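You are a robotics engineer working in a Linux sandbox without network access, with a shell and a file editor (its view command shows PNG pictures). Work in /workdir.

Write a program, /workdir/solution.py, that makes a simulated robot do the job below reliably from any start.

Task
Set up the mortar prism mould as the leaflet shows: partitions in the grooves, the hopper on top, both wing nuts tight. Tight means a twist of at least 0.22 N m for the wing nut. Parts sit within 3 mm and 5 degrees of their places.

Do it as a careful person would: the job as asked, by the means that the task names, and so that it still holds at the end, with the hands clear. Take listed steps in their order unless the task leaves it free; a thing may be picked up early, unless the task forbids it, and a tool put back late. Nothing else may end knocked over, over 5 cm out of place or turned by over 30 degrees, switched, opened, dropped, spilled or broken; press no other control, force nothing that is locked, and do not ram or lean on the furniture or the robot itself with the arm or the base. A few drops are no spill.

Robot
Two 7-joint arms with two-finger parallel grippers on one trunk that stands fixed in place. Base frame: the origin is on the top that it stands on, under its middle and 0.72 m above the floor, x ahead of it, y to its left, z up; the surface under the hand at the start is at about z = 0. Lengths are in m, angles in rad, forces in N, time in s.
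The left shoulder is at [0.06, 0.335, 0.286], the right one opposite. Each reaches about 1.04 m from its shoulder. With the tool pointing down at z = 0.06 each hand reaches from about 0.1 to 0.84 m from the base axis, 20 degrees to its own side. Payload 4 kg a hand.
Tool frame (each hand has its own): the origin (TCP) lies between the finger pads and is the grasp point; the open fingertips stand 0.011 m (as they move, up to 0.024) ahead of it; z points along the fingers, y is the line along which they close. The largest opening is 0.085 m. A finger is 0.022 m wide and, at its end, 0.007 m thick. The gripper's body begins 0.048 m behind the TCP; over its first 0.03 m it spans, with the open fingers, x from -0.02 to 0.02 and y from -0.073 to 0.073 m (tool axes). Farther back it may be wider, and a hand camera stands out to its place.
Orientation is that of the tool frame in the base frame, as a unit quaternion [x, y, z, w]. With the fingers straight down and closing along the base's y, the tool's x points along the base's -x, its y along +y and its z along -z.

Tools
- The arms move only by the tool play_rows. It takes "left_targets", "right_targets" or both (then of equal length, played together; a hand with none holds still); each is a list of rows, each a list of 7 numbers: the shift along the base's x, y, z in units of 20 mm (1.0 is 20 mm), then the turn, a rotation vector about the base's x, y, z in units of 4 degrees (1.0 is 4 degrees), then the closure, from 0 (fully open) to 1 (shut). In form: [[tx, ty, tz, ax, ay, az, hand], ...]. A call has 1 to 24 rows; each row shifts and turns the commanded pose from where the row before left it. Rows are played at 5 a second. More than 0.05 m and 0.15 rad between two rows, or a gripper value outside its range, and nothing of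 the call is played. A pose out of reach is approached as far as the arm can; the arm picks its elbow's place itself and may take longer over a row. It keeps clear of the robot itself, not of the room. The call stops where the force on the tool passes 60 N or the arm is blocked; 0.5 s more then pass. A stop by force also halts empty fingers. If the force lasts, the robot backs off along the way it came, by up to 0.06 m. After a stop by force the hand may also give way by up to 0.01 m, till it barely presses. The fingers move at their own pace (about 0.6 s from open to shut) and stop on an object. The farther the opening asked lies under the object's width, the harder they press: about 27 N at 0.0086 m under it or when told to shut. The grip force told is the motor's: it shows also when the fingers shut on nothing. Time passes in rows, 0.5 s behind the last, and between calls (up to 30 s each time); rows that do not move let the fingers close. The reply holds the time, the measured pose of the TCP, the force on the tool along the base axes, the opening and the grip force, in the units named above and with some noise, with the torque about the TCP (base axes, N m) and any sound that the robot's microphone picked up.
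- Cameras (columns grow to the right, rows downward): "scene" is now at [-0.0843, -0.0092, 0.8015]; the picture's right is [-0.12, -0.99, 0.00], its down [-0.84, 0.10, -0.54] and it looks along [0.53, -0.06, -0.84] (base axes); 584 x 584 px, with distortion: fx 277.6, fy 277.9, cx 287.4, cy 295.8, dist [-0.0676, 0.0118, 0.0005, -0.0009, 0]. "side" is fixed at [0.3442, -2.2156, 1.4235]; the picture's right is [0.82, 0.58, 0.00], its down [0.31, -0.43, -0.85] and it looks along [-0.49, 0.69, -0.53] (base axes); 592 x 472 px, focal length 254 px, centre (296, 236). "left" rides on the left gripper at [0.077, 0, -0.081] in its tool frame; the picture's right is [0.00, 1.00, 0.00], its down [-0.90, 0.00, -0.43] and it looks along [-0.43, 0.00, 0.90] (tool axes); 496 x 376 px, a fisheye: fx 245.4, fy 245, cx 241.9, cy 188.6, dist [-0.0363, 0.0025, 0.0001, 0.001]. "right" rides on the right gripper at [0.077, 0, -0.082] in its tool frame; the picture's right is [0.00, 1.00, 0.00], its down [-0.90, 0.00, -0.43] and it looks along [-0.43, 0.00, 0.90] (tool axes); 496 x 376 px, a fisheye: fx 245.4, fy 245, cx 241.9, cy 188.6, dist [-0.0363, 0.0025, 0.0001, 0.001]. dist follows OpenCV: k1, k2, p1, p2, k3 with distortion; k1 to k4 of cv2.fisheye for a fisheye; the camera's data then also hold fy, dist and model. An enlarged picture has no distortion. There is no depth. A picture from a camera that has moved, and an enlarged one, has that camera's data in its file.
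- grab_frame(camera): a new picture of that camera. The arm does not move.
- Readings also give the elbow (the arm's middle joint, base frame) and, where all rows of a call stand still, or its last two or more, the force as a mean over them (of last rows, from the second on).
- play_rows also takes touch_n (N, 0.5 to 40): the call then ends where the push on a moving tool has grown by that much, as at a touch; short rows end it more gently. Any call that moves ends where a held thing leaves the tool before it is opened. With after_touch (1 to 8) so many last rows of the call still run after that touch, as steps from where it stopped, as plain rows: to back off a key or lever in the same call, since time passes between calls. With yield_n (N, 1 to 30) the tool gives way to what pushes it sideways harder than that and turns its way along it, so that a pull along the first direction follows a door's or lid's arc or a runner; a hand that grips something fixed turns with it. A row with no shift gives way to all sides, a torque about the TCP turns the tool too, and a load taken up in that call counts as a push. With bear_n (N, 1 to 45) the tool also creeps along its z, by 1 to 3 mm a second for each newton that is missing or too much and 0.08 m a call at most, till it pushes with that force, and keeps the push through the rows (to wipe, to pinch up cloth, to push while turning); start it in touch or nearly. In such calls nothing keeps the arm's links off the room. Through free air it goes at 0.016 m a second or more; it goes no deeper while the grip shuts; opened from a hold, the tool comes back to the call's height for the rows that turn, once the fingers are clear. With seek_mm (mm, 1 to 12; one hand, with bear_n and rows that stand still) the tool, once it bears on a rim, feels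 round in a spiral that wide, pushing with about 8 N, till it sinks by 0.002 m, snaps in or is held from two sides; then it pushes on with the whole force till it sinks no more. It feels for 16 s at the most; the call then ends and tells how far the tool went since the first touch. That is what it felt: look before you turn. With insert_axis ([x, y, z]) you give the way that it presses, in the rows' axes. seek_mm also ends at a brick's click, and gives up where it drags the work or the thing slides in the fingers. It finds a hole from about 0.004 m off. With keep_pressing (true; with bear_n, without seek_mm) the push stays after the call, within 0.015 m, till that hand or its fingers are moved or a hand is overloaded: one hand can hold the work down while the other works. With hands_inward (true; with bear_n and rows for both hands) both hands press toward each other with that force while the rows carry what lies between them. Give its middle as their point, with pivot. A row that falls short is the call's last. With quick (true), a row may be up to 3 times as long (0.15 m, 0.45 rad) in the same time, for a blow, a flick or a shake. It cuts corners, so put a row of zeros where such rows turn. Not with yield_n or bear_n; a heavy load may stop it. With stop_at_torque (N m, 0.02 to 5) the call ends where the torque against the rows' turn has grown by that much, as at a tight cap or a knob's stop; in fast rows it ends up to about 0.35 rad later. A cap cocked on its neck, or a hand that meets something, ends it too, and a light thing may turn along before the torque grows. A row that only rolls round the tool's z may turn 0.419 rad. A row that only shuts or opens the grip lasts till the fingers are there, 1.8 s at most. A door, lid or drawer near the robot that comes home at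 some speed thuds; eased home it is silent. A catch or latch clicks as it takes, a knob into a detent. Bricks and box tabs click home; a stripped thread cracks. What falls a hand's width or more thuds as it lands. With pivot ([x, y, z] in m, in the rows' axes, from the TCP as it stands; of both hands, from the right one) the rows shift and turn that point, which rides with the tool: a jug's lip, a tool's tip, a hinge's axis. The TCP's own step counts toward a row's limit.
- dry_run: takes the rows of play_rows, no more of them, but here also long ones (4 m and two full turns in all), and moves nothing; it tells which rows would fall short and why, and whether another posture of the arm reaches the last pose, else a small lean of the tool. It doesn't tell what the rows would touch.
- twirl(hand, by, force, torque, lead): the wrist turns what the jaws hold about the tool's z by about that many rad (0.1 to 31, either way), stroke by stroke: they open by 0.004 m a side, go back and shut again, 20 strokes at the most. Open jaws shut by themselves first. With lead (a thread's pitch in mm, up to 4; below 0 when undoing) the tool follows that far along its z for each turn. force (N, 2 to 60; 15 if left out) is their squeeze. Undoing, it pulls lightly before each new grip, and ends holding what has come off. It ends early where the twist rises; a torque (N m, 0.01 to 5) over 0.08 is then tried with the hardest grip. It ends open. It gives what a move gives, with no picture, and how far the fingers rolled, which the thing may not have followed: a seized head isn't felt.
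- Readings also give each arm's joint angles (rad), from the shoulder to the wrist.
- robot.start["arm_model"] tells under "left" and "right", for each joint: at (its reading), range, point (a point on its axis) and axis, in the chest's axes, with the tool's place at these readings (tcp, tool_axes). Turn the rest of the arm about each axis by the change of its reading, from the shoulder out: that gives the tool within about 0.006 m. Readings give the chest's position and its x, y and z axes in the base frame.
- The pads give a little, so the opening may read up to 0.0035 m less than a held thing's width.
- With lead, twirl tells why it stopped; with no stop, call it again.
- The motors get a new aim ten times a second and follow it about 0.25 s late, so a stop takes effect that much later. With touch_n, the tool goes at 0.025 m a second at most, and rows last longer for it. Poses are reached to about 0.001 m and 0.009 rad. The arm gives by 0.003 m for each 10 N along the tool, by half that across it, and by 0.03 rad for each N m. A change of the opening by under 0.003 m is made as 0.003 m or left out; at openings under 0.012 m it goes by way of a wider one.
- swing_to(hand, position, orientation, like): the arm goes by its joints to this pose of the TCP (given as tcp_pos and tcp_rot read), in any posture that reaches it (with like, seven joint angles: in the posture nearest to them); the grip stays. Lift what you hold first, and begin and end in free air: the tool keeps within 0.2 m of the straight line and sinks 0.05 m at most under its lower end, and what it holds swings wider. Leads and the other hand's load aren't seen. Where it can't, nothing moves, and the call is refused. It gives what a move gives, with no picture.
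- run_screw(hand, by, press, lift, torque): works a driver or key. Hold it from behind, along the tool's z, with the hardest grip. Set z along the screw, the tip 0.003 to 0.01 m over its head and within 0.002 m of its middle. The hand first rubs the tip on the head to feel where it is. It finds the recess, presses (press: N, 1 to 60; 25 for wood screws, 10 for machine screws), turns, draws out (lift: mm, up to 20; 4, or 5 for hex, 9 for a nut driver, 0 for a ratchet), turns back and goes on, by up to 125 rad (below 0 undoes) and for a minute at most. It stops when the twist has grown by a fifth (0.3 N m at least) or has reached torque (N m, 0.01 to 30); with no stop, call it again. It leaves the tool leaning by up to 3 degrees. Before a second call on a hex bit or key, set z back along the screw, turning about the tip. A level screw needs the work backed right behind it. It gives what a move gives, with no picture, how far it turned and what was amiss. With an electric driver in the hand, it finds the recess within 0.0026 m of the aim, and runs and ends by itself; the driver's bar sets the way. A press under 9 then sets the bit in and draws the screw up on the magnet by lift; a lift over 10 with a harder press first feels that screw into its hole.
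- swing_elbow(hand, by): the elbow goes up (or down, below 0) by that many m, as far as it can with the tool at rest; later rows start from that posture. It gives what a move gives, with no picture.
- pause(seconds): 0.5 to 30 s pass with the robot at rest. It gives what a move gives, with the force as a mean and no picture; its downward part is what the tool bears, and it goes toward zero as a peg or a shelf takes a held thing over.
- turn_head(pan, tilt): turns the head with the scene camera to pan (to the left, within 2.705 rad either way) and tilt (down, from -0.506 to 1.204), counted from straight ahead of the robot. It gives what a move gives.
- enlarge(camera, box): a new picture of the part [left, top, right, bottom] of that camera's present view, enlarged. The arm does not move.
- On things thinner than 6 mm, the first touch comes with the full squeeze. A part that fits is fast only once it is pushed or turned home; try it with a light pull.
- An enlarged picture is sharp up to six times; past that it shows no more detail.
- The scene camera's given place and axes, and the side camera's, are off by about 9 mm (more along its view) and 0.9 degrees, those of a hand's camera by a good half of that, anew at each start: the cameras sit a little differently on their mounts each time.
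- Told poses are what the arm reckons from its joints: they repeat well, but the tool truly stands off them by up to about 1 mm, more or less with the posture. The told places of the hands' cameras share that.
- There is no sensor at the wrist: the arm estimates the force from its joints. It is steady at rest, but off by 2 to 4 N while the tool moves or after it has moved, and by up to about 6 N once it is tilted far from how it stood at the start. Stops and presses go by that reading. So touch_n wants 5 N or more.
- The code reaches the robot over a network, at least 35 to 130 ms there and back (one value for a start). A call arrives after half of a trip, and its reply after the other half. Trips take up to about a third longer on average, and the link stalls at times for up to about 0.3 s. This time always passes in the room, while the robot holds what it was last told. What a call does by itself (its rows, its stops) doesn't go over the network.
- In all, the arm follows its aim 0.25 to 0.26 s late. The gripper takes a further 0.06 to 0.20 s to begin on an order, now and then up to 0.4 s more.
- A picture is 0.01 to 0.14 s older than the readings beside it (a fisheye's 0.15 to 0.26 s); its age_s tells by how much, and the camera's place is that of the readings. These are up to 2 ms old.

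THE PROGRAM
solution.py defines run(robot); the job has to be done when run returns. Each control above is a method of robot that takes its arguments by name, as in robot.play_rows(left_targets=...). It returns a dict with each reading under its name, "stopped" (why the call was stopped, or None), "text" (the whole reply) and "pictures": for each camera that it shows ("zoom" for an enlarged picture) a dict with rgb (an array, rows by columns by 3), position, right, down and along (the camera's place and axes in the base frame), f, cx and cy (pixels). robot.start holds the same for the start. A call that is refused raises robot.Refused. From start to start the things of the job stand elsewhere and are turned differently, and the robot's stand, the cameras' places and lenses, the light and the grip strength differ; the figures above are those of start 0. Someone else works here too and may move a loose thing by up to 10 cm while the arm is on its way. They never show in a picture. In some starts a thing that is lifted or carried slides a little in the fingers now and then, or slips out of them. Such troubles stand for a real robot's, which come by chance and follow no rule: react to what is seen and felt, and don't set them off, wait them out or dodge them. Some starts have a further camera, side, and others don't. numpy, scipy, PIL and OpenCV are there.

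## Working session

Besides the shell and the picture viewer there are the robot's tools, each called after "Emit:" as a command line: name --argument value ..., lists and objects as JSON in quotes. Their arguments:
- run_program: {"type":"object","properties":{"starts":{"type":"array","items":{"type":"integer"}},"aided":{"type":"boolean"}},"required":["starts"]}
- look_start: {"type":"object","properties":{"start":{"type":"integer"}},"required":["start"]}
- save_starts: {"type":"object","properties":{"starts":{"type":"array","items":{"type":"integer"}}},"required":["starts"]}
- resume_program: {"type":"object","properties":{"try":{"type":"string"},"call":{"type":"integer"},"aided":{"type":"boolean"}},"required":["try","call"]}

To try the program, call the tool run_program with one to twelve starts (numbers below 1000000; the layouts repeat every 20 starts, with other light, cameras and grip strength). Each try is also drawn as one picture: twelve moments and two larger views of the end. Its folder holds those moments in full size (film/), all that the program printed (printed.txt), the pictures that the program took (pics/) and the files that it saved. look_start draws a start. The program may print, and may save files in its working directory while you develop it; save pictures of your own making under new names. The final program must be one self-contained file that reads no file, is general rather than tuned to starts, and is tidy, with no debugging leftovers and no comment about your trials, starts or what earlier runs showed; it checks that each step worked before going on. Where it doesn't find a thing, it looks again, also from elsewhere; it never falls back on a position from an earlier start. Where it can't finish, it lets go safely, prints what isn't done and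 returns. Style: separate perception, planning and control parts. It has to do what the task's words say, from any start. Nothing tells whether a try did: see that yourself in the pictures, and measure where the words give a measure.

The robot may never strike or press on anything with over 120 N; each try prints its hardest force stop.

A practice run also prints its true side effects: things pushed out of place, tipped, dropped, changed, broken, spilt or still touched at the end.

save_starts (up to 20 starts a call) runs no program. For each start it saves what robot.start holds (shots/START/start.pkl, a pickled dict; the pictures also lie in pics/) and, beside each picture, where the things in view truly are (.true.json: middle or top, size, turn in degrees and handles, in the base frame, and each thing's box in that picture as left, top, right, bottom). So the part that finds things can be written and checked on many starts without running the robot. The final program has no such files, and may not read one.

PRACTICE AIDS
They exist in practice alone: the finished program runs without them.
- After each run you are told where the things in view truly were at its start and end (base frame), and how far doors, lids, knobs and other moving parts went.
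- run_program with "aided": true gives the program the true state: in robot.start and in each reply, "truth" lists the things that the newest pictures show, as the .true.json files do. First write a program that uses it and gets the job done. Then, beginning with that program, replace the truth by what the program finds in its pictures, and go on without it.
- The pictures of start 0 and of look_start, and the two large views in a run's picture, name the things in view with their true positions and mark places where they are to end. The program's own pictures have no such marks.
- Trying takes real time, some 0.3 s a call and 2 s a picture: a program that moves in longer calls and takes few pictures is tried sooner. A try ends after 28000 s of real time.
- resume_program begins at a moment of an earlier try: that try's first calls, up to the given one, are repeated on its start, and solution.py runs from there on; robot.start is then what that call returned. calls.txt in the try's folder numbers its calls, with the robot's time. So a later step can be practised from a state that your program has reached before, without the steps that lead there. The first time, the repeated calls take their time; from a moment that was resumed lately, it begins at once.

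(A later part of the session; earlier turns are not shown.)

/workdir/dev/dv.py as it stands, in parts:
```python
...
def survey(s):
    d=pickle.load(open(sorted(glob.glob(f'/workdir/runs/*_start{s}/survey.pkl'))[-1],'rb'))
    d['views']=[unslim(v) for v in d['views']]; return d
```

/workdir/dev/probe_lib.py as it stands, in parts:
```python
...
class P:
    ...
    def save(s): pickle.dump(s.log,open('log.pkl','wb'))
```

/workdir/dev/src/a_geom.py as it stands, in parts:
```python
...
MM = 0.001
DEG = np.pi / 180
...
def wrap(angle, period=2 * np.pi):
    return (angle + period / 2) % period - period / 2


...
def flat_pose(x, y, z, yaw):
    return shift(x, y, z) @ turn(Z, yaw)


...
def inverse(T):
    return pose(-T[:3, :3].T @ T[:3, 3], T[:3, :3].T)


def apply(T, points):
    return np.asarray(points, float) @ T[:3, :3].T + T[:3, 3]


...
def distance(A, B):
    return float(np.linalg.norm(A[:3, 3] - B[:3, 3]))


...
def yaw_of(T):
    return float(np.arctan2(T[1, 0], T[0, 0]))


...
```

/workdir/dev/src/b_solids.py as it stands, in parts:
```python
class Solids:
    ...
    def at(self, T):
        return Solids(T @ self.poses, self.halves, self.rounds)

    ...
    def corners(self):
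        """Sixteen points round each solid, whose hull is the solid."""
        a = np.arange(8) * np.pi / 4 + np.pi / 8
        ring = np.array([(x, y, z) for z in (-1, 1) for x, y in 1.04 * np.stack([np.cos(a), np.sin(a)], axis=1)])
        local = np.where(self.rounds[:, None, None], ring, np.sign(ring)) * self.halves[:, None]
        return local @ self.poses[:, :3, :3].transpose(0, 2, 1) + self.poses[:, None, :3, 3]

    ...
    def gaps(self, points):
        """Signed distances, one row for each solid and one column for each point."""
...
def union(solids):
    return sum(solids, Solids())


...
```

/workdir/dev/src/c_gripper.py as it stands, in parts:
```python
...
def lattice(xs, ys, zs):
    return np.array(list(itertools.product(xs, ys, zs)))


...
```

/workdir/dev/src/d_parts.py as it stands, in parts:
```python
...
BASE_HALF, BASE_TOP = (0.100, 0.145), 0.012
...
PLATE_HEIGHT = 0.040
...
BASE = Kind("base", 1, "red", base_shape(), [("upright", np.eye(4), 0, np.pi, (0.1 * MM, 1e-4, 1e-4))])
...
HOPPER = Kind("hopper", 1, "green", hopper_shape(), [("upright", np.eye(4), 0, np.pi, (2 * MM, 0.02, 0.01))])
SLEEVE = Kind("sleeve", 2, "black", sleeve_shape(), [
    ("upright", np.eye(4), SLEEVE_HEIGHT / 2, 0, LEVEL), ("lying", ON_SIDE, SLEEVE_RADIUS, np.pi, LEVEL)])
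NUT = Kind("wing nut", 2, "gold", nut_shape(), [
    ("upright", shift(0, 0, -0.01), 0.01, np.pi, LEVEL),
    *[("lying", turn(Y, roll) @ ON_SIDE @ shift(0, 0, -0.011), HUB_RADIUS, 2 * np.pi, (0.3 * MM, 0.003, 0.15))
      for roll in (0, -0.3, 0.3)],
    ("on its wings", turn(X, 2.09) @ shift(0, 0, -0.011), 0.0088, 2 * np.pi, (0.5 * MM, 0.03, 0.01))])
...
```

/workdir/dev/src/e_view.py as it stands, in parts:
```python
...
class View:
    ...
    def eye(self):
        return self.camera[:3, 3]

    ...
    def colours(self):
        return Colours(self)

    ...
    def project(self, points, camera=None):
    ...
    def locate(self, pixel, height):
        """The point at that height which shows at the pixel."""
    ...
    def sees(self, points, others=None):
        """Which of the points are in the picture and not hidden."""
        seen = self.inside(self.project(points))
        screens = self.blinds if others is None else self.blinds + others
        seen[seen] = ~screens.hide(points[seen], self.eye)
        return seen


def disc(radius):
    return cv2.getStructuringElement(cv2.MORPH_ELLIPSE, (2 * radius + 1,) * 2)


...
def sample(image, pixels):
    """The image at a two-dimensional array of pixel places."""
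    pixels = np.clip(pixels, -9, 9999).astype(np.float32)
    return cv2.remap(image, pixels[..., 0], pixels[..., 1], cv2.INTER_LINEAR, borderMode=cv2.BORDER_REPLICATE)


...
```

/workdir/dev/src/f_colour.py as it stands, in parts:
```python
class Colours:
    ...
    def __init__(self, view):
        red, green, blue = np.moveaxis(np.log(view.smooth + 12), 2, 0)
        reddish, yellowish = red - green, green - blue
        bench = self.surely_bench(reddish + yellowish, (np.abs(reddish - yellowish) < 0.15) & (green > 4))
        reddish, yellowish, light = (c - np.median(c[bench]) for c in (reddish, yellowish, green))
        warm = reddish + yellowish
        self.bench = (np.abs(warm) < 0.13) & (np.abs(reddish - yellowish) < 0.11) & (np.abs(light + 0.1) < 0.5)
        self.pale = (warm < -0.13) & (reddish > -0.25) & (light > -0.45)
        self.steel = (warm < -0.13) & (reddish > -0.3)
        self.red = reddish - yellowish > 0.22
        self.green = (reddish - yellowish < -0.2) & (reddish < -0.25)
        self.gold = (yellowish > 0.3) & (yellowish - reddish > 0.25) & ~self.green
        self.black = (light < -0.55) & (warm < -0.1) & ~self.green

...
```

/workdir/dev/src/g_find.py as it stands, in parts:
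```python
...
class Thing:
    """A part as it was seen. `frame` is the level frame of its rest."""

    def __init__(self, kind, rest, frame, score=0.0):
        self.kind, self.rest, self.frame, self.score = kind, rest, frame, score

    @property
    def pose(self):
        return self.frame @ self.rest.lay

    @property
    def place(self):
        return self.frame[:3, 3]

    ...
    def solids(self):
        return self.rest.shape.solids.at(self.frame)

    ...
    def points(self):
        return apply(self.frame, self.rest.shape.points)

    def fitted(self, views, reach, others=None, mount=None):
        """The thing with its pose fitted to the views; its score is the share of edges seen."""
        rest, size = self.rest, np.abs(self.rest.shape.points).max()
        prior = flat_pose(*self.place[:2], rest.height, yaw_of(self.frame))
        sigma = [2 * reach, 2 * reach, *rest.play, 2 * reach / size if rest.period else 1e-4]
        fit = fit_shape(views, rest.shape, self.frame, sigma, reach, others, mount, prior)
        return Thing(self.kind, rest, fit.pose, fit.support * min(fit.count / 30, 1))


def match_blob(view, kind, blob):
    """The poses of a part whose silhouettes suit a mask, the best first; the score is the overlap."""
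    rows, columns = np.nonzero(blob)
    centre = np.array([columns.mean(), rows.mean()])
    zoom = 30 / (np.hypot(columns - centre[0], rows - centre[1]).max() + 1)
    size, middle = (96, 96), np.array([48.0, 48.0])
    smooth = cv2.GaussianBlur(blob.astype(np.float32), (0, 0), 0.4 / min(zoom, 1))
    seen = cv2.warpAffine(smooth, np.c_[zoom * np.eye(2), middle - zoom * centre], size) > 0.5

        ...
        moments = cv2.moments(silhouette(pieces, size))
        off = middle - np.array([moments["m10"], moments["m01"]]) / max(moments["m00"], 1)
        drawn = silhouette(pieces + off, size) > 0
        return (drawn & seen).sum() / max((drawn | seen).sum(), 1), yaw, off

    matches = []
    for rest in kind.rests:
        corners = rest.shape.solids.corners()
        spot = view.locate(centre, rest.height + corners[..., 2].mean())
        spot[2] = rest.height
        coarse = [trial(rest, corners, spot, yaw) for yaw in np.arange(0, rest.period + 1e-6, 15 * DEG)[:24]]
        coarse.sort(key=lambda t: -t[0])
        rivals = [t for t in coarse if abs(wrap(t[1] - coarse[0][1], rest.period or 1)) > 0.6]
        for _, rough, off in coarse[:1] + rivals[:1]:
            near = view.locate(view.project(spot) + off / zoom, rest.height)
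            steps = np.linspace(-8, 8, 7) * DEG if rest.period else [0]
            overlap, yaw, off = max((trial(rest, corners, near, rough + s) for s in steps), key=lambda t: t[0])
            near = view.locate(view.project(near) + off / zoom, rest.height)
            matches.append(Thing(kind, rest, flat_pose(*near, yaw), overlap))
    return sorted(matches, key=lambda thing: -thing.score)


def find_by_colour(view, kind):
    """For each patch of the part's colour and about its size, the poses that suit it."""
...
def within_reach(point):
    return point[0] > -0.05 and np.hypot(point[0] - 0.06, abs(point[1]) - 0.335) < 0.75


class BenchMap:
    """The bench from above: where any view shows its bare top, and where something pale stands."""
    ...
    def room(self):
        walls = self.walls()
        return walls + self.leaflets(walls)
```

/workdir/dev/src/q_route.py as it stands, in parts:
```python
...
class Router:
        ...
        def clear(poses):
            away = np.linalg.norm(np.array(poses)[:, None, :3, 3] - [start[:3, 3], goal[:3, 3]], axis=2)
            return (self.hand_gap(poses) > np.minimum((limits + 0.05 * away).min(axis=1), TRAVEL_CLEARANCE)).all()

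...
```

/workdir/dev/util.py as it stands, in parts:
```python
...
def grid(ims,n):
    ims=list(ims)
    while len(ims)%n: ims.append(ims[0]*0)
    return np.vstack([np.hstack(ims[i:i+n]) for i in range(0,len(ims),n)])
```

View /workdir/pics/a.png

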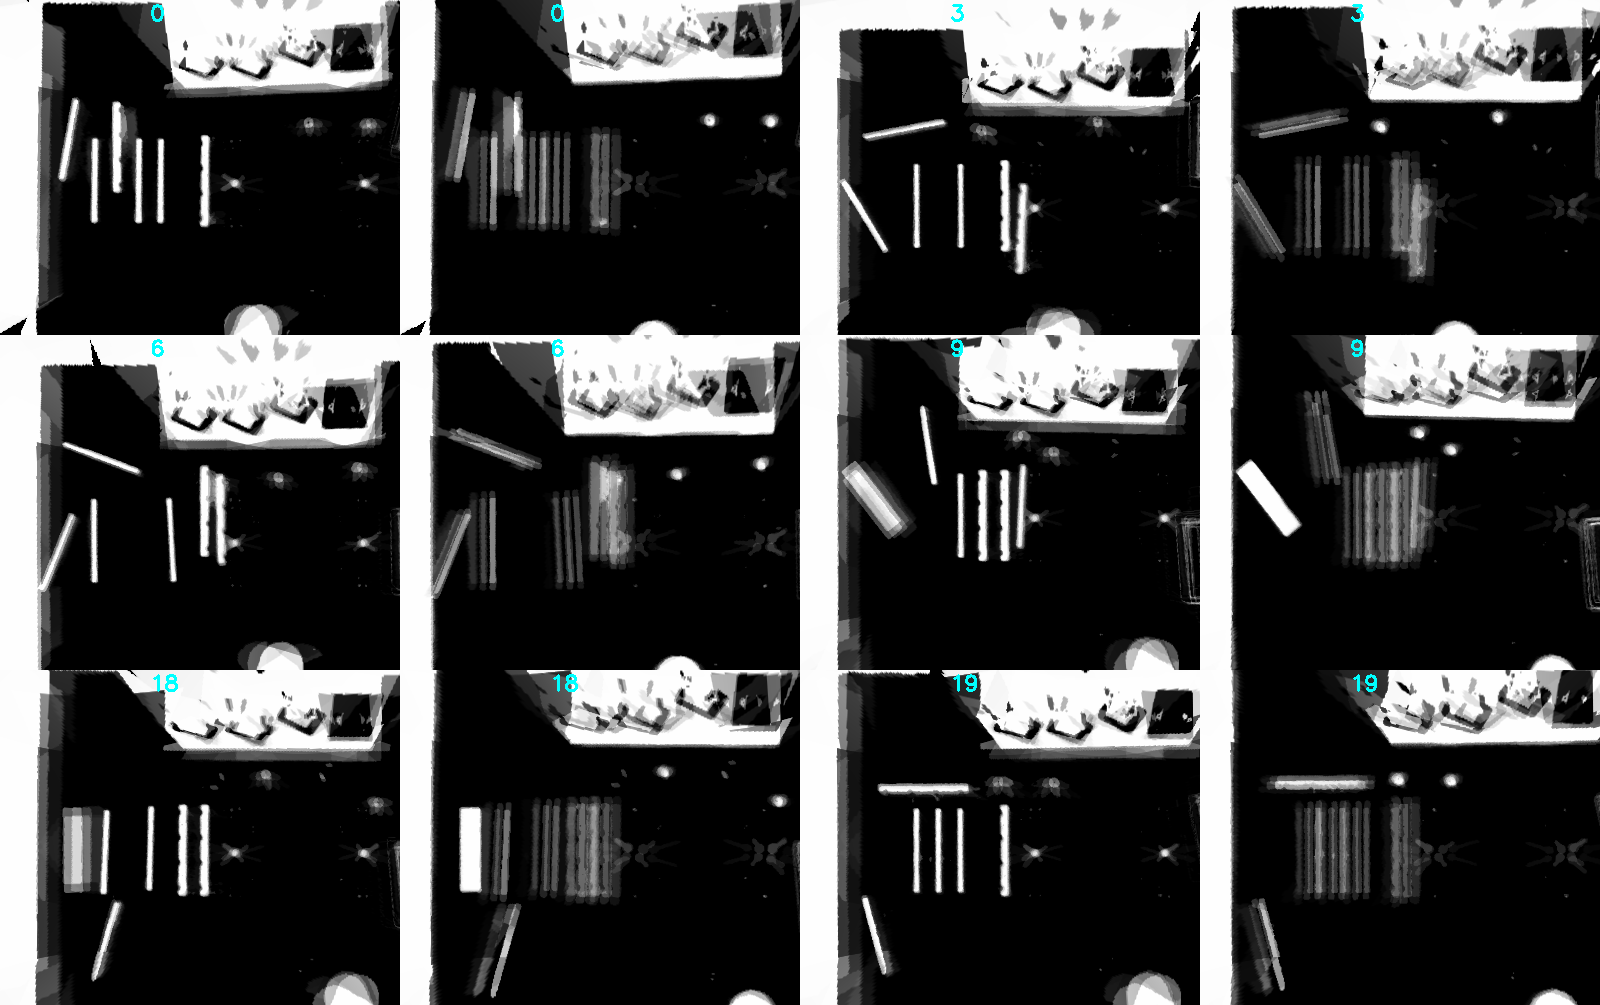

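```bash
cd /workdir/dev; cat > src/h_parts.py <<'E'


class ColourSlice:
    """A level slice through the room: for each cell, the share of the views that show a colour there.

    The views agree only where a surface of that colour truly lies at that height.
    """

    STEP = 0.002

    def __init__(self, views, colour, height, solids):
        xs, ys = np.arange(-0.05, 0.8, self.STEP), np.arange(-0.8, 0.8, self.STEP)
        self.cells = np.stack(np.broadcast_arrays(xs[:, None], ys[None], height), axis=2)
        votes = np.zeros((len(xs), len(ys), 2))
        for view in views:
            layers = np.dstack([getattr(view.colours, colour) & view.clear, view.clear]).astype(np.float32)
            steepness = (view.eye[2] - height) / np.linalg.norm(self.cells - view.eye, axis=2)
            votes += steepness[..., None] ** 4 * sample(layers, view.project(self.cells))
        self.share = (votes[..., 0] / (votes[..., 1] + 0.02)).astype(np.float32)
        self.solids = solids

    def bars(self, length, width):
        """Level frames of the bars of about that size, with x along them, the clearest first."""
        size = int(np.hypot(*self.share.shape))
        middle = np.array(self.share.shape[::-1]) / 2
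        along, across = round(length / self.STEP) | 1, round(width / self.STEP) | 1
        flank, end = across // 2 + 4, along // 2 + 6
        peaks = []
        for angle in np.arange(0, 180, 3.0):
            M = cv2.getRotationMatrix2D(tuple(middle), angle, 1.0)
            M[:, 2] += size / 2 - middle
            turned = cv2.warpAffine(self.share, M, (size, size))
            strip, cap = cv2.blur(turned, (3, along)), cv2.blur(turned, (across, 5))
            score = (cv2.blur(turned, (across, along))
                     - 0.5 * (np.roll(strip, flank, axis=1) + np.roll(strip, -flank, axis=1))
                     - 0.1 * (np.roll(cap, end, axis=0) + np.roll(cap, -end, axis=0)))
            back = cv2.invertAffineTransform(M)
            for row, column in np.argwhere((score > 0.45) & (score >= cv2.dilate(score, disc(3)))):
                y, x = back @ (column, row, 1) * self.STEP + self.cells[0, 0, [1, 0]]
                peaks.append((score[row, column], x, y, np.arctan2(back[0, 1], back[1, 1])))
        frames = []
        for _, x, y, yaw in sorted(peaks, reverse=True):
            frame = flat_pose(x, y, self.cells[0, 0, 2], yaw)
            offsets = [np.abs(apply(inverse(other), frame[:3, 3]))[:2] for other in frames]
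            if (not any((offset < (0.7 * length, width / 2 + 0.008)).all() for offset in offsets)
                    and within_reach(frame[:3, 3]) and self.solids.gaps(frame[None, :3, 3]).min() > 0):
                frames.append(frame)
        return frames


def nearest_views(views, place, count=4):
    """The views that show a place from nearest."""
    showing = [view for view in views if view.sees(place[None])[0]]
    return sorted(showing, key=lambda view: np.linalg.norm(view.eye - place))[:count]


def best_fit(views, rivals, reach, others, weight=0.0):
    """Fit rival guesses at one thing and keep the best; their own scores count by `weight`."""
    fits = [rival.fitted(nearest_views(views, rival.place), reach, others) for rival in rivals]
    return max(zip(fits, rivals), key=lambda pair: pair[0].score + weight * pair[1].score)[0]


def plate_guesses(frame, lying):
    """Every way in which a plate could make a bar at that frame."""
    return [Thing(kind, rest, flat_pose(*frame[:2, 3], rest.height, yaw_of(frame) + yaw))
            for kind in (PARTITION, END_PLATE) for rest in kind.rests if rest.name == lying
            for yaw in np.arange(0, rest.period - 1, np.pi)]


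def find_plates(views, fixed):
    groups = []
    for lying, height, width in (("upright", PLATE_HEIGHT + 2.5 * MM, 0.009), ("flat", 0.012, 0.037)):
        groups += [plate_guesses(frame, lying) for frame in ColourSlice(views, "steel", height, fixed).bars(0.166, width)]
    return [best_fit(views, rivals, 0.005, fixed + union(other[0].solids for other in groups if other is not rivals))
            for rivals in groups]


def find_coloured(views, kind, others):
    """The parts of one kind that the views agree on."""
    sightings = [poses for view in views for poses in find_by_colour(view, kind) if poses[0].score > 0.55]
    sightings.sort(key=lambda poses: -poses[0].score)
    size, found = np.abs(kind.shape.points[:, :2]).max(), []
    for poses in sightings:
        agreeing = sum(distance(poses[0].frame, other[0].frame) < 0.4 * size + 0.005 for other in sightings)
        if (agreeing > 1 and all(distance(poses[0].frame, thing.frame) > 1.5 * size for thing in found)
                and others.gaps(poses[0].place[None]).min() > 0):
            rivals = [thing for thing in poses[:4] if thing.score > poses[0].score - 0.12]
            found.append(best_fit(views, rivals, 0.004 + 0.03 * size, others, 0.5))
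    return found
E
cat > t4.py <<'E'
from dv import *
import sys
def tru(s):
    return [t for t in survey.cache['truth'] if t['name'] not in('leaflet','steel roller')]
def err(t,tr):
    g=min(tr,key=lambda x:np.hypot(*(np.array(x['centre'][:2])-t.place[:2])))
    e=(t.place-g['centre'])*1000; ok=t.kind.name in g['name'] and np.hypot(*e[:2])<12
    yaw=wrap(yaw_of(t.frame)-(g['yaw']+90*(t.kind is END_PLATE))*DEG,np.pi*(1+(t.kind is END_PLATE)))/DEG
    return ok,g,e,yaw
for s in map(int,sys.argv[1:] or range(20)):
    d=survey(s); vs=d['views'][2:]; tr=[t for t in d['truth'] if t['name'] not in('leaflet','steel roller')]
    t0=time.time(); room=BenchMap(vs).room(); fixed=room+BASE.shape.solids.at(d['base']); t1=time.time()
    ps=find_plates(vs,fixed); t2=time.time(); others=fixed+union(p.solids for p in ps)
    for k in (HOPPER,SLEEVE,NUT): ps+=find_coloured(vs,k,others)
    out=[]
    for p in ps:
        ok,g,e,yaw=err(p,tr)
        out.append(('%s%s %.2f'%(p.kind.name[0],p.rest.name[0],p.score))+(' %.0f'%np.abs(e).max() if ok else ' BAD(%.2f,%.2f)'%tuple(p.place[:2]))+(' y%.0f'%yaw if ok and p.kind in(END_PLATE,PARTITION) and abs(yaw)>1.5 else ''))
    miss=[g['name'] for g in tr if not any(err(p,tr)[0] and err(p,tr)[1] is g for p in ps)]
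    print(s,'%.0f %.0f %.0f'%(t1-t0,t2-t1,time.time()-t2),len(room),'|'.join(out),'MISS' if miss else '',*miss,flush=True)
E
(python3 t4.py 0 1 2 3 4 5 6 7 8 9 > /tmp/a.txt 2>&1 &  python3 t4.py 10 11 12 13 14 15 16 17 18 19 > /tmp/b.txt 2>&1; wait); cat /tmp/a.txt /tmp/b.txt
```

```text
0 0 5 2 6 pu 0.81 2|pu 0.76 2|pu 0.80 3|pu 0.79 BAD(0.34,0.10)|pu 0.70 4|eu 0.70 1|pu 0.65 BAD(0.36,-0.75)|pf 0.53 BAD(0.29,-0.69)|pf 0.45 BAD(0.28,-0.63)|ef 0.44 BAD(0.47,-0.57)|pf 0.47 BAD(0.28,-0.56)|pf 0.50 BAD(0.46,-0.62)|pf 0.48 BAD(0.44,-0.69)|hu 0.76 17|su 0.73 0|wl 0.82 2|wl 0.72 1 MISS grooved end plate clamp sleeve
1 0 5 2 5 pu 0.87 2|eu 0.76 2|pu 0.69 4|eu 0.76 1|pu 0.88 1|pu 0.68 1|eu 0.38 BAD(-0.06,0.19)|eu 0.25 BAD(-0.05,-0.14)|pu 0.39 BAD(-0.04,-0.03)|pf 0.48 BAD(0.23,-0.69)|pf 0.53 BAD(0.22,-0.63)|pf 0.46 BAD(0.41,-0.56)|pf 0.52 BAD(0.23,-0.56)|pf 0.49 BAD(0.41,-0.63)|pf 0.45 BAD(0.39,-0.68)|hu 0.75 17|su 0.72 2|su 0.72 3|wl 0.80 3|wl 0.80 2 
2 0 4 2 6 pu 0.56 3|pu 0.56 6|eu 0.60 3|pu 0.88 5|eu 0.70 1|pu 0.63 5|pu 0.64 BAD(0.31,-0.75)|pf 0.49 BAD(0.28,-0.68)|pf 0.51 BAD(0.30,-0.62)|pf 0.47 BAD(0.44,-0.69)|pf 0.51 BAD(0.46,-0.62)|pf 0.48 BAD(0.47,-0.56)|pf 0.49 BAD(0.28,-0.56)|hu 0.94 15|su 0.67 1|wl 0.82 2|wl 0.77 2|wo 0.45 BAD(0.51,-0.75) MISS clamp sleeve
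3 0 4 2 7 pu 0.77 1|pu 0.73 3|eu 0.75 3|pu 0.94 1|pu 0.89 6|eu 0.73 2|eu 0.39 BAD(-0.05,0.19)|pu 0.65 BAD(0.31,-0.75)|ef 0.48 BAD(0.24,-0.69)|pf 0.48 BAD(0.24,-0.63)|pf 0.41 BAD(0.41,-0.56)|pf 0.45 BAD(0.23,-0.57)|pf 0.49 BAD(0.41,-0.68)|ef 0.43 BAD(0.42,-0.64)|hu 0.70 19|su 0.84 2|wl 0.85 3|wl 0.50 BAD(0.46,-0.76)|wl 0.75 1 MISS clamp sleeve
4 0 5 2 6 pu 0.81 1|pu 0.80 1|eu 0.72 1|eu 0.74 1|pu 0.82 1|pu 0.74 6|pu 0.65 BAD(0.31,-0.75)|pf 0.49 BAD(0.29,-0.68)|ef 0.42 BAD(0.29,-0.63)|pf 0.46 BAD(0.28,-0.56)|ef 0.45 BAD(0.47,-0.58)|pf 0.46 BAD(0.46,-0.62)|pf 0.51 BAD(0.46,-0.69)|hu 0.85 14|wl 0.79 2|wl 0.68 2 MISS clamp sleeve clamp sleeve
5 0 4 2 5 eu 0.75 2|pu 0.64 2|pu 0.74 2|pu 0.66 3|eu 0.81 4|pu 0.83 5|pf 0.64 BAD(0.77,-0.45)|pf 0.66 BAD(0.29,-0.69)|pf 0.50 BAD(0.28,-0.63)|pf 0.48 BAD(0.46,-0.56)|pf 0.43 BAD(0.28,-0.56)|pf 0.53 BAD(0.46,-0.69)|pf 0.45 BAD(0.46,-0.63)|hu 0.80 17|su 0.67 3|wl 0.74 3|wl 0.71 1 MISS clamp sleeve
6 0 5 2 6 pu 0.68 6|pu 0.66 0|pu 0.88 4|eu 0.75 1|pu 0.44 BAD(-0.04,0.21)|eu 0.70 5|eu 0.34 BAD(-0.05,-0.26)|pu 0.73 7|eu 0.24 BAD(-0.04,0.48)|pu 0.37 BAD(-0.05,-0.13)|eu 0.26 BAD(-0.05,-0.56)|pu 0.41 BAD(-0.05,0.05)|pu 0.65 BAD(0.26,-0.70)|ef 0.51 BAD(0.24,-0.64)|pf 0.43 BAD(0.23,-0.58)|pf 0.45 BAD(0.23,-0.51)|pf 0.50 BAD(0.41,-0.57)|pf 0.54 BAD(0.41,-0.52)|pf 0.62 BAD(0.39,-0.64)|hu 0.88 14|wl 0.76 1|wl 0.74 1 MISS clamp sleeve clamp sleeve
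7 0 4 2 6 pu 0.87 2|eu 0.77 2|pu 0.75 3|pu 0.94 5|eu 0.81 2|pu 0.74 7|pu 0.67 BAD(0.31,-0.75)|pf 0.52 BAD(0.29,-0.68)|pf 0.47 BAD(0.28,-0.63)|pf 0.49 BAD(0.28,-0.56)|pf 0.47 BAD(0.47,-0.56)|pf 0.50 BAD(0.46,-0.63)|pf 0.48 BAD(0.45,-0.69)|hu 0.85 16|su 0.84 1|wl 0.95 3|wl 0.88 2|wl 0.53 BAD(0.51,-0.76) MISS clamp sleeve
8 0 4 2 6 pu 0.75 6|pu 0.77 2|pu 0.74 2|eu 0.71 2|eu 0.70 3|pu 0.72 8|pf 0.47 BAD(0.28,-0.63)|ef 0.47 BAD(0.29,-0.69)|pf 0.49 BAD(0.28,-0.56)|pf 0.43 BAD(0.47,-0.57)|pf 0.48 BAD(0.46,-0.63)|pf 0.53 BAD(0.45,-0.69)|hu 0.87 14|su 0.62 2|wl 0.67 2|wl 0.72 2 MISS clamp sleeve
9 0 5 2 6 pu 0.69 3|eu 0.76 0|pu 0.83 2|eu 0.79 2|pu 0.69 2|pu 0.56 BAD(0.22,-0.66)|pu 0.68 BAD(0.45,-0.72)|pf 0.91 2|ef 0.50 BAD(0.28,-0.49)|pf 0.48 BAD(0.29,-0.43)|pf 0.46 BAD(0.28,-0.37)|pf 0.47 BAD(0.47,-0.37)|pf 0.56 BAD(0.46,-0.49)|pf 0.47 BAD(0.46,-0.43)|hu 0.85 16|su 0.77 2|wl 0.76 1|wl 0.78 0 MISS clamp sleeve
10 0 4 2 5 pu 0.87 3|pu 0.80 1|eu 0.72 2|eu 0.70 2|pu 0.92 5|pu 0.82 2|pf 0.54 BAD(0.29,-0.69)|pf 0.46 BAD(0.29,-0.63)|pf 0.43 BAD(0.75,-0.48)|pf 0.60 BAD(0.46,-0.69)|pf 0.46 BAD(0.28,-0.56)|pf 0.48 BAD(0.46,-0.62)|pf 0.48 BAD(0.46,-0.57)|hu 0.82 16|su 0.71 2|wl 0.78 3|wl 0.83 2 MISS clamp sleeve
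11 0 5 2 5 pu 0.84 1|eu 0.89 2|pu 0.91 1|eu 0.86 1|pu 0.81 5|pu 0.61 BAD(0.22,-0.65)|pu 0.67 BAD(0.44,-0.71)|eu 0.40 BAD(0.70,-0.34)|pu 0.88 1|ef 0.51 BAD(0.28,-0.49)|pf 0.50 BAD(0.27,-0.43)|pf 0.52 BAD(0.45,-0.49)|pf 0.45 BAD(0.28,-0.36)|pf 0.46 BAD(0.46,-0.43)|pf 0.45 BAD(0.46,-0.37)|hu 0.75 17|su 0.81 1|wl 0.78 3|wl 0.76 1 MISS clamp sleeve
12 0 5 2 6 pu 0.90 3|pu 0.76 3|eu 0.75 3|eu 0.70 1|pu 0.92 6|pu 0.92 4|pu 0.53 BAD(0.22,-0.75)|pu 0.68 BAD(0.31,-0.65)|pu 0.75 BAD(0.39,-0.73)|pf 0.48 BAD(0.28,-0.59)|pf 0.50 BAD(0.29,-0.53)|pf 0.57 BAD(0.44,-0.59)|pf 0.50 BAD(0.28,-0.47)|pf 0.45 BAD(0.46,-0.53)|pf 0.45 BAD(0.46,-0.46)|hu 0.81 12|su 0.73 1|wl 0.82 0|wl 0.77 4 MISS clamp sleeve
13 0 5 2 6 pu 0.81 3|pu 0.67 4|pu 0.73 3|eu 0.71 2|pu 0.64 8|eu 0.86 5|pu 0.67 BAD(0.35,-0.75)|pf 0.48 BAD(0.27,-0.63)|pf 0.56 BAD(0.29,-0.69)|pf 0.44 BAD(0.46,-0.57)|pf 0.47 BAD(0.28,-0.56)|pf 0.56 BAD(0.44,-0.69)|pf 0.40 BAD(-0.04,0.24)|pf 0.50 BAD(0.46,-0.63)|hu 0.79 15|su 0.78 1|wl 0.76 3|wl 0.83 2 MISS clamp sleeve
14 0 5 2 5 pu 0.77 0|pu 0.75 1|eu 0.77 1|eu 0.80 1|pu 0.87 6|pu 0.93 3|pu 0.21 BAD(-0.00,-0.48)|pu 0.58 BAD(0.22,-0.74)|pu 0.67 BAD(0.36,-0.65)|pf 0.61 BAD(0.27,-0.59)|pf 0.49 BAD(0.29,-0.53)|pf 0.47 BAD(0.28,-0.48)|pf 0.51 BAD(0.47,-0.47)|hu 0.79 16|su 0.66 4|wl 0.69 2|wl 0.80 2|wo 0.50 BAD(0.50,-0.65) MISS clamp sleeve
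15 0 5 2 6 pu 0.72 2|pu 0.84 3|pu 0.72 BAD(0.34,0.10)|eu 0.83 5|pu 0.75 5|pu 0.79 3|pu 0.22 BAD(-0.00,-0.47)|pu 0.64 BAD(0.30,-0.75)|ef 0.50 BAD(0.29,-0.69)|pf 0.47 BAD(0.27,-0.63)|pf 0.44 BAD(0.28,-0.56)|pf 0.43 BAD(0.46,-0.64)|pf 0.41 BAD(0.47,-0.57)|pf 0.50 BAD(0.44,-0.69)|hu 0.87 13|su 0.85 1|wl 0.83 2|wl 0.84 2 MISS grooved end plate clamp sleeve
16 0 4 2 6 pu 0.65 3|pu 0.65 4|pu 0.68 2|eu 0.66 3|pu 0.68 BAD(0.31,-0.75)|eu 0.80 1|pf 0.54 BAD(0.29,-0.69)|pf 0.50 BAD(0.29,-0.63)|pf 0.48 BAD(0.28,-0.56)|pf 0.48 BAD(0.47,-0.56)|pf 0.51 BAD(0.46,-0.63)|pf 0.49 BAD(0.46,-0.69)|pf 0.55 BAD(0.29,0.40)|hu 0.95 15|su 0.72 1|wl 0.77 1|wl 0.79 1 MISS partition plate clamp sleeve
17 0 5 2 6 pu 0.85 1|pu 0.69 3|eu 0.76 1|eu 0.79 1|pu 0.87 6|pu 0.72 3|pu 0.66 BAD(0.37,-0.70)|pf 0.51 BAD(0.29,-0.64)|pf 0.47 BAD(0.28,-0.58)|pf 0.47 BAD(0.28,-0.51)|pf 0.47 BAD(0.46,-0.51)|pf 0.45 BAD(0.43,-0.64)|pf 0.47 BAD(0.46,-0.58)|hu 0.87 14|su 0.73 1|wl 0.75 2|wl 0.73 1 MISS clamp sleeve
18 0 5 2 5 pu 0.73 2|eu 0.73 2|pu 0.73 BAD(0.34,0.30)|pu 0.79 2|pu 0.71 3|pu 0.52 BAD(0.22,-0.63)|pu 0.71 BAD(0.45,-0.72)|pu 0.88 BAD(0.53,-0.72)|pu 0.65 BAD(0.36,-0.55)|pf 0.79 3|ef 0.46 BAD(0.28,-0.49)|ef 0.57 BAD(0.28,-0.45)|pf 0.51 BAD(0.27,-0.38)|pf 0.44 BAD(0.46,-0.37)|pf 0.46 BAD(0.46,-0.43)|hu 0.93 16|wl 0.75 3|wl 0.78 3|wl 0.40 BAD(0.49,-0.55) MISS grooved end plate clamp sleeve clamp sleeve
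19 0 5 2 5 pu 0.82 3|pu 0.80 1|pu 0.75 1|eu 0.64 3|pu 0.89 2|pu 0.80 BAD(0.46,0.46)|pu 0.58 BAD(0.22,-0.66)|pu 0.67 BAD(0.45,-0.72)|pu 0.63 BAD(0.36,-0.55)|pf 0.50 BAD(0.27,-0.49)|pf 0.45 BAD(0.28,-0.43)|pf 0.42 BAD(0.47,-0.37)|pf 0.40 BAD(0.28,-0.36)|pf 0.43 BAD(0.46,-0.49)|ef 0.51 BAD(0.76,-0.33)|pf 0.48 BAD(0.46,-0.43)|hu 0.73 15|su 0.76 3|wl 0.85 3|wl 0.45 BAD(0.51,-0.56)|wu 0.72 3 MISS grooved end plate clamp sleeve
```

```bash
cd /workdir/dev; cat > t5.py <<'E'
from dv import *
ims=[]
for s in (4,6,18):
    d=survey(s); vs=d['views'][2:]
    for g in d['truth']:
        if 'sleeve' in g['name']:
            for v in nearest_views(vs,np.array(g['centre']),4):
                u=v.project(np.array(g['centre'])).astype(int); c=lambda a: cv2.resize(cv2.getRectSubPix(a,(40,40),tuple(map(float,u))),None,fx=4,fy=4,interpolation=cv2.INTER_NEAREST)
                m=np.dstack([v.colours.black,v.colours.steel,v.clear]).astype(np.uint8)*255
                ims+=[c(v.rgb),c(m)]
                r=[p[0] for p in find_by_colour(v,SLEEVE) if np.linalg.norm(p[0].place-g['centre'])<.03]
                cv2.putText(ims[-2],' '.join('%s%.2f'%(t.rest.name[0],t.score) for t in r),(2,14),0,0.5,(0,255,255),1)
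save('a.png',grid(ims,8))
E
python3 t5.py
```

```text
(no output)
```

View /workdir/pics/a.png

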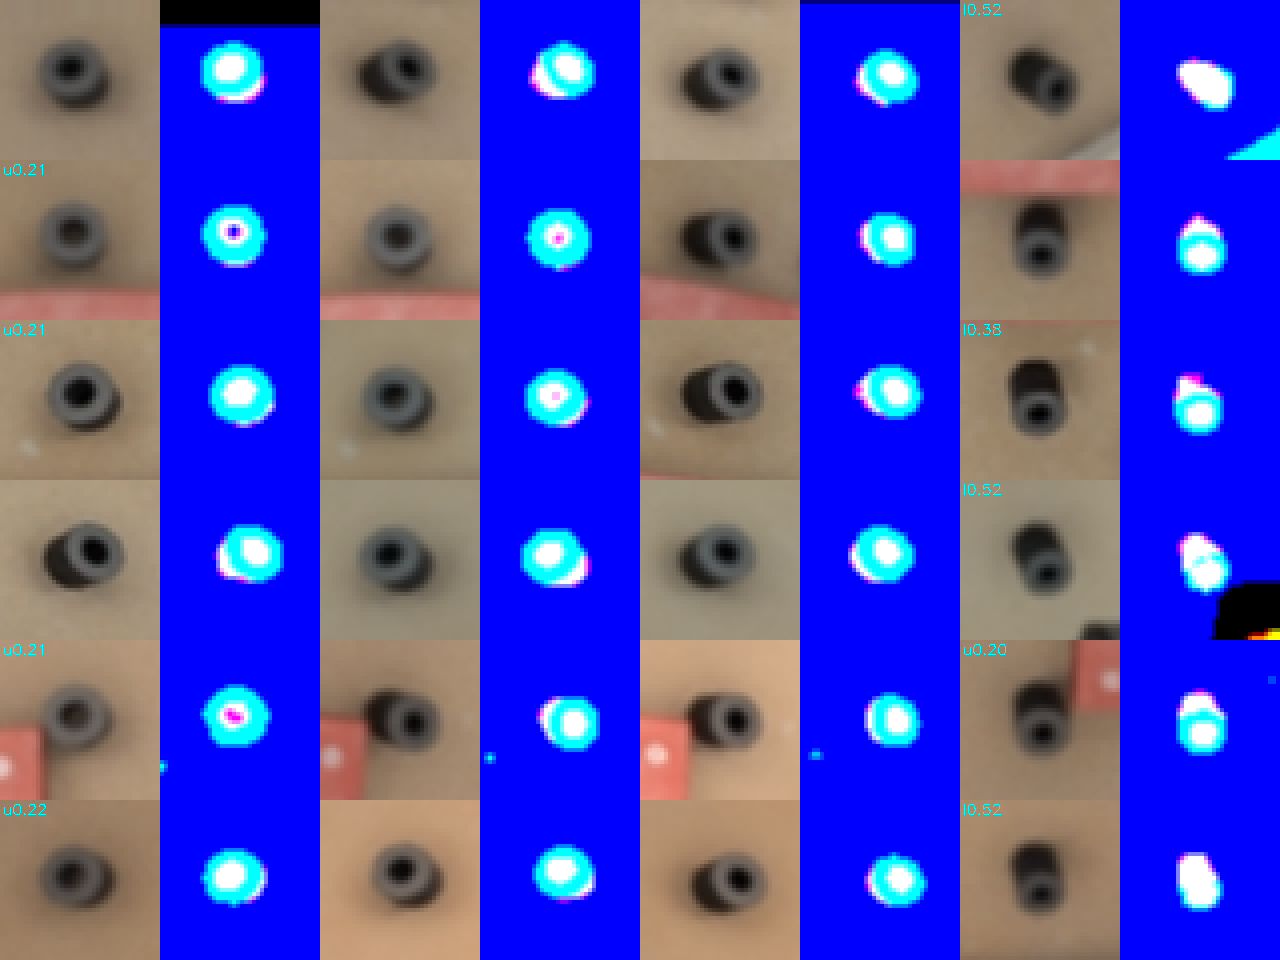

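```bash
cd /workdir/dev; python3 - <<'E'
s=open('src/f_colour.py').read()
s=s.replace("self.black = (light < -0.55) & (warm < -0.1) & ~self.green","self.black = ((light < -0.8) | self.steel & (light < 0)) & ~self.green & ~self.red & ~self.gold")
open('src/f_colour.py','w').write(s)
s=open('src/g_find.py').read()
s=s.replace('''    """A part as it was seen. `frame` is the level frame of its rest."""

    def __init__(self, kind, rest, frame, score=0.0):
        self.kind, self.rest, self.frame, self.score = kind, rest, frame, score
''','''    """A part as it was seen. `frame` is the level frame of its rest, `ground` the height that it lies on."""

    def __init__(self, kind, rest, frame, score=0.0, ground=0.0):
        self.kind, self.rest, self.frame, self.score, self.ground = kind, rest, frame, score, ground
''')
s=s.replace("flat_pose(*self.place[:2], rest.height, yaw_of(self.frame))","flat_pose(*self.place[:2], self.ground + rest.height, yaw_of(self.frame))")
s=s.replace("fit.support * min(fit.count / 30, 1))","fit.support * min(fit.count / 30, 1), self.ground)")
s=s.replace("def match_blob(view, kind, blob):","def match_blob(view, kind, blob, ground=0.0):")
s=s.replace('''        spot = view.locate(centre, rest.height + corners[..., 2].mean())
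        spot[2] = rest.height
''','''        height = ground + rest.height
        spot = view.locate(centre, height + corners[..., 2].mean())
        spot[2] = height
''').replace("off / zoom, rest.height)","off / zoom, height)").replace("flat_pose(*near, yaw), overlap))","flat_pose(*near, yaw), overlap, ground))")
s=s.replace("point[0] > -0.05 and","point[0] > 0.03 and")
open('src/g_find.py','w').write(s)
E
cat > src/h_parts.py <<'E'


def colour_share(views, colour, points):
    """For a two-dimensional array of points, the share of the views that show a colour there."""
    votes = np.zeros((*points.shape[:2], 2))
    for view in views:
        layers = np.dstack([getattr(view.colours, colour) & view.clear, view.clear]).astype(np.float32)
        steepness = (view.eye[2] - points[..., 2]) / np.linalg.norm(points - view.eye, axis=2)
        votes += steepness[..., None] ** 4 * sample(layers, view.project(points))
    return (votes[..., 0] / (votes[..., 1] + 0.02)).astype(np.float32)


def ground_at(base, points):
    """The height of what lies under the points: the base plate or the bench."""
    return BASE_TOP * (np.abs(apply(inverse(base.frame), points)[..., :2]) < BASE_HALF).all(axis=-1)


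class ColourSlice:
    """A slice through the room at some height over the ground, with each cell's share of a colour.

    The views agree only where a surface of that colour truly lies at that height.
    """

    STEP = 0.002

    def __init__(self, views, colour, height, base, solids):
        xs, ys = np.arange(-0.05, 0.8, self.STEP), np.arange(-0.8, 0.8, self.STEP)
        self.cells = np.stack(np.broadcast_arrays(xs[:, None], ys[None], height), axis=2)
        self.cells[..., 2] += ground_at(base, self.cells)
        self.share, self.solids = colour_share(views, colour, self.cells), solids

    def vacant(self, point):
        return within_reach(point) and self.solids.gaps(point[None]).min() > 3 * MM

    def spots(self, radius):
        """The middles of round patches of about that radius, the clearest first."""
        away = np.hypot(*np.mgrid[-12:13, -12:13]) * self.STEP
        core, ring = away < 0.8 * radius, np.abs(away - 2 * radius) < 2 * MM
        score = cv2.filter2D(self.share, -1, core / core.sum() - ring / ring.sum())
        peaks = (score > 0.4) & (score >= cv2.dilate(score, disc(8)))
        return [point for point in self.cells[peaks][np.argsort(-score[peaks])] if self.vacant(point)]

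    def bars(self, length, width):
        """Level frames of the bars of about that size, with x along them, the clearest first."""
        size = int(np.hypot(*self.share.shape))
        middle = np.array(self.share.shape[::-1]) / 2
        along, across = round(length / self.STEP) | 1, round(width / self.STEP) | 1
        flank, end = across // 2 + 4, along // 2 + 6
        peaks = []
        for angle in np.arange(0, 180, 3.0):
            M = cv2.getRotationMatrix2D(tuple(middle), angle, 1.0)
            M[:, 2] += size / 2 - middle
            turned = cv2.warpAffine(self.share, M, (size, size))
            strip, cap = cv2.blur(turned, (3, along)), cv2.blur(turned, (across, 5))
            score = (cv2.blur(turned, (across, along))
                     - 0.5 * (np.roll(strip, flank, axis=1) + np.roll(strip, -flank, axis=1))
                     - 0.1 * (np.roll(cap, end, axis=0) + np.roll(cap, -end, axis=0)))
            back = cv2.invertAffineTransform(M)
            for row, column in np.argwhere((score > 0.35) & (score >= cv2.dilate(score, disc(3)))):
                y, x = back @ (column, row, 1) * self.STEP + self.cells[0, 0, [1, 0]]
                peaks.append((score[row, column], x, y, np.arctan2(back[0, 1], back[1, 1])))
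        frames = []
        for _, x, y, yaw in sorted(peaks, reverse=True):
            frame = flat_pose(x, y, self.cells[0, 0, 2], yaw)
            offsets = [np.abs(apply(inverse(other), frame[:3, 3]))[:2] for other in frames]
            if not any((offset < (0.7 * length, width / 2 + 0.008)).all() for offset in offsets):
                frames += [frame] * self.vacant(frame[:3, 3])
        return frames


def nearest_views(views, place, count=4):
    """The views that show a place from nearest."""
    showing = [view for view in views if view.sees(place[None])[0]]
    return sorted(showing, key=lambda view: np.linalg.norm(view.eye - place))[:count]


def top_match(views, plate):
    """How well a plate's top face fills a patch of steel, with none round it: 1 at best."""
    hx, hy, hz = np.abs(plate.rest.shape.points).max(axis=0)
    xs, ys = np.linspace(4 * MM - hx, hx - 4 * MM, 40), np.linspace(2.5 * MM - hy, hy - 2.5 * MM, 20)
    lines = [lattice(xs, [b * (hy + out)], [hz]) for out in (-2 * MM, 2.5 * MM) for b in (-1, 1)]
    lines += [lattice([-hx - out, hx + out], ys, [hz]) for out in (-3 * MM, 4 * MM)]
    shares = colour_share(views, "steel", apply(plate.frame, lines))
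    return float(shares.mean(axis=1) @ (0.25, 0.25, -0.25, -0.25, 0.5, -0.5))


def plate_guesses(frame, lying, ground):
    """Every way in which a plate could make a bar at that frame."""
    return [Thing(kind, rest, flat_pose(*frame[:2, 3], ground + rest.height, yaw_of(frame) + yaw), 0, ground)
            for kind in (PARTITION, END_PLATE) for rest in kind.rests if rest.name == lying
            for yaw in np.arange(0, rest.period - 1, np.pi)]


def find_plates(views, base, fixed):
    groups, plates = [], []
    for lying, height, width in (("upright", PLATE_HEIGHT + 2.5 * MM, 0.009), ("flat", 0.012, 0.037)):
        bars = ColourSlice(views, "steel", height, base, fixed).bars(0.166, width)
        groups += [plate_guesses(frame, lying, ground_at(base, frame[:3, 3])) for frame in bars]
    for rivals in groups:
        others = fixed + union(other[0].solids for other in groups if other is not rivals)
        near = nearest_views(views, rivals[0].place)
        fits = [rival.fitted(near, 0.006, others) for rival in rivals]
        for fit in fits:
            fit.score = (fit.score + top_match(near, fit)) / 2
        plates.append(max(fits, key=lambda fit: fit.score))
    return plates


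def best_fit(views, rivals, reach, others):
    """Fit the likelier of the silhouette matches to the edges, and keep the best by both measures."""
    rivals = sorted(rivals, key=lambda rival: -rival.score)
    rivals = [rival for rival in rivals[:5] if rival.score > rivals[0].score - 0.12]
    fits = [rival.fitted(views, reach, others) for rival in rivals]
    for fit, rival in zip(fits, rivals):
        fit.score = (2 * fit.score + rival.score) / 3
    return max(fits, key=lambda fit: fit.score, default=None)


def identify_small(views, kind, spot, ground, others):
    """The pose of a sleeve or nut that lies about the spot."""
    rivals, size = [], np.linalg.norm(kind.rests[0].shape.points, axis=1).max()
    for view in views[:2]:
        pixel, scale = view.project(spot), view.f[0] / np.linalg.norm(spot - view.eye)
        away = np.hypot(*(np.indices(view.clear.shape) - pixel[::-1, None, None])) / scale
        mask = (getattr(view.colours, kind.colour) & view.clear & (away < size + 0.008)).astype(np.uint8)
        labels, _ = ndimage.label(ndimage.binary_fill_holes(cv2.morphologyEx(mask, cv2.MORPH_CLOSE, disc(1))))
        central = labels[(away < 0.012) & (labels > 0)]
        if len(central) > 8:
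            rivals += match_blob(view, kind, labels == np.bincount(central).argmax(), ground)
    return best_fit(views, rivals, 0.003, others)


def find_small(views, kind, base, others):
    spots = ColourSlice(views, kind.colour, 0.011, base, others).spots(0.011)
    found = [identify_small(nearest_views(views, spot), kind, spot, ground_at(base, spot), others) for spot in spots[:6]]
    return [thing for thing in found if thing]


def find_hopper(views, others):
    sightings = [poses[0] for view in views for poses in find_by_colour(view, HOPPER)]
    rivals = [thing for thing in sightings if thing.score > 0.4 and others.gaps(thing.place[None] + 0.01 * Z).min() > 0]
    return [best_fit(nearest_views(views, max(rivals, key=lambda t: t.score).place), rivals, 0.008, others)] if rivals else []
E
cat > t4.py <<'E'
from dv import *
import sys
def err(t,tr):
    g=min(tr,key=lambda x:np.hypot(*(np.array(x['centre'][:2])-t.place[:2])))
    e=(t.place-g['centre']+(0,0,.014*(t.kind is HOPPER)))*1000; ok=t.kind.name in g['name'] and np.hypot(*e[:2])<12
    yaw=wrap(yaw_of(t.frame)-(g['yaw']+90*(t.kind is END_PLATE))*DEG,np.pi*(1+(t.kind is END_PLATE)))/DEG
    return ok,g,e,yaw
for s in map(int,sys.argv[1:] or range(20)):
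    d=survey(s); vs=d['views'][2:]; tr=[t for t in d['truth'] if t['name'] not in('leaflet','steel roller')]
    base=Thing(BASE,BASE.rests[0],d['base'])
    t0=time.time(); room=BenchMap(vs).room(); fixed=room+base.solids; t1=time.time()
    ps=find_plates(vs,base,fixed); t2=time.time(); others=fixed+union(p.solids for p in ps if p.score>.6)
    ps+=find_hopper(vs,others)
    for k in (SLEEVE,NUT): ps+=find_small(vs,k,base,others)
    out=[]
    for p in ps:
        ok,g,e,yaw=err(p,tr)
        if not ok and p.score<.5: continue
        out.append(('%s%s%.0f'%(p.kind.name[0],p.rest.name[0],100*p.score))+(' %.0f'%np.abs(e).max() if ok else ' BAD(%.2f,%.2f)'%tuple(p.place[:2]))+(' y%.0f'%yaw if ok and p.kind in(END_PLATE,PARTITION) and abs(yaw)>1.5 else ''))
    miss=[g['name'] for g in tr if not any(err(p,tr)[0] and err(p,tr)[1] is g for p in ps)]
    print(s,'%.0f %.0f'%(t2-t1,time.time()-t2),'|'.join(out),'MISS' if miss else '',*miss,flush=True)
E
(python3 t4.py 0 1 2 3 4 5 6 7 8 9 > /tmp/a.txt 2>&1 &  python3 t4.py 10 11 12 13 14 15 16 17 18 19 > /tmp/b.txt 2>&1; wait); cat /tmp/a.txt /tmp/b.txt
```

```text
Traceback (most recent call last):
  File "/workdir/dev/t4.py", line 12, in <module>
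    ps=find_plates(vs,base,fixed); t2=time.time(); others=fixed+union(p.solids for p in ps if p.score>.6)
  File "<string>", line 985, in find_plates
  File "<string>", line 955, in bars
TypeError: can't multiply sequence by non-int of type 'numpy.bool'
Traceback (most recent call last):
  File "/workdir/dev/t4.py", line 12, in <module>
    ps=find_plates(vs,base,fixed); t2=time.time(); others=fixed+union(p.solids for p in ps if p.score>.6)
  File "<string>", line 985, in find_plates
  File "<string>", line 955, in bars
TypeError: can't multiply sequence by non-int of type 'numpy.bool'
```

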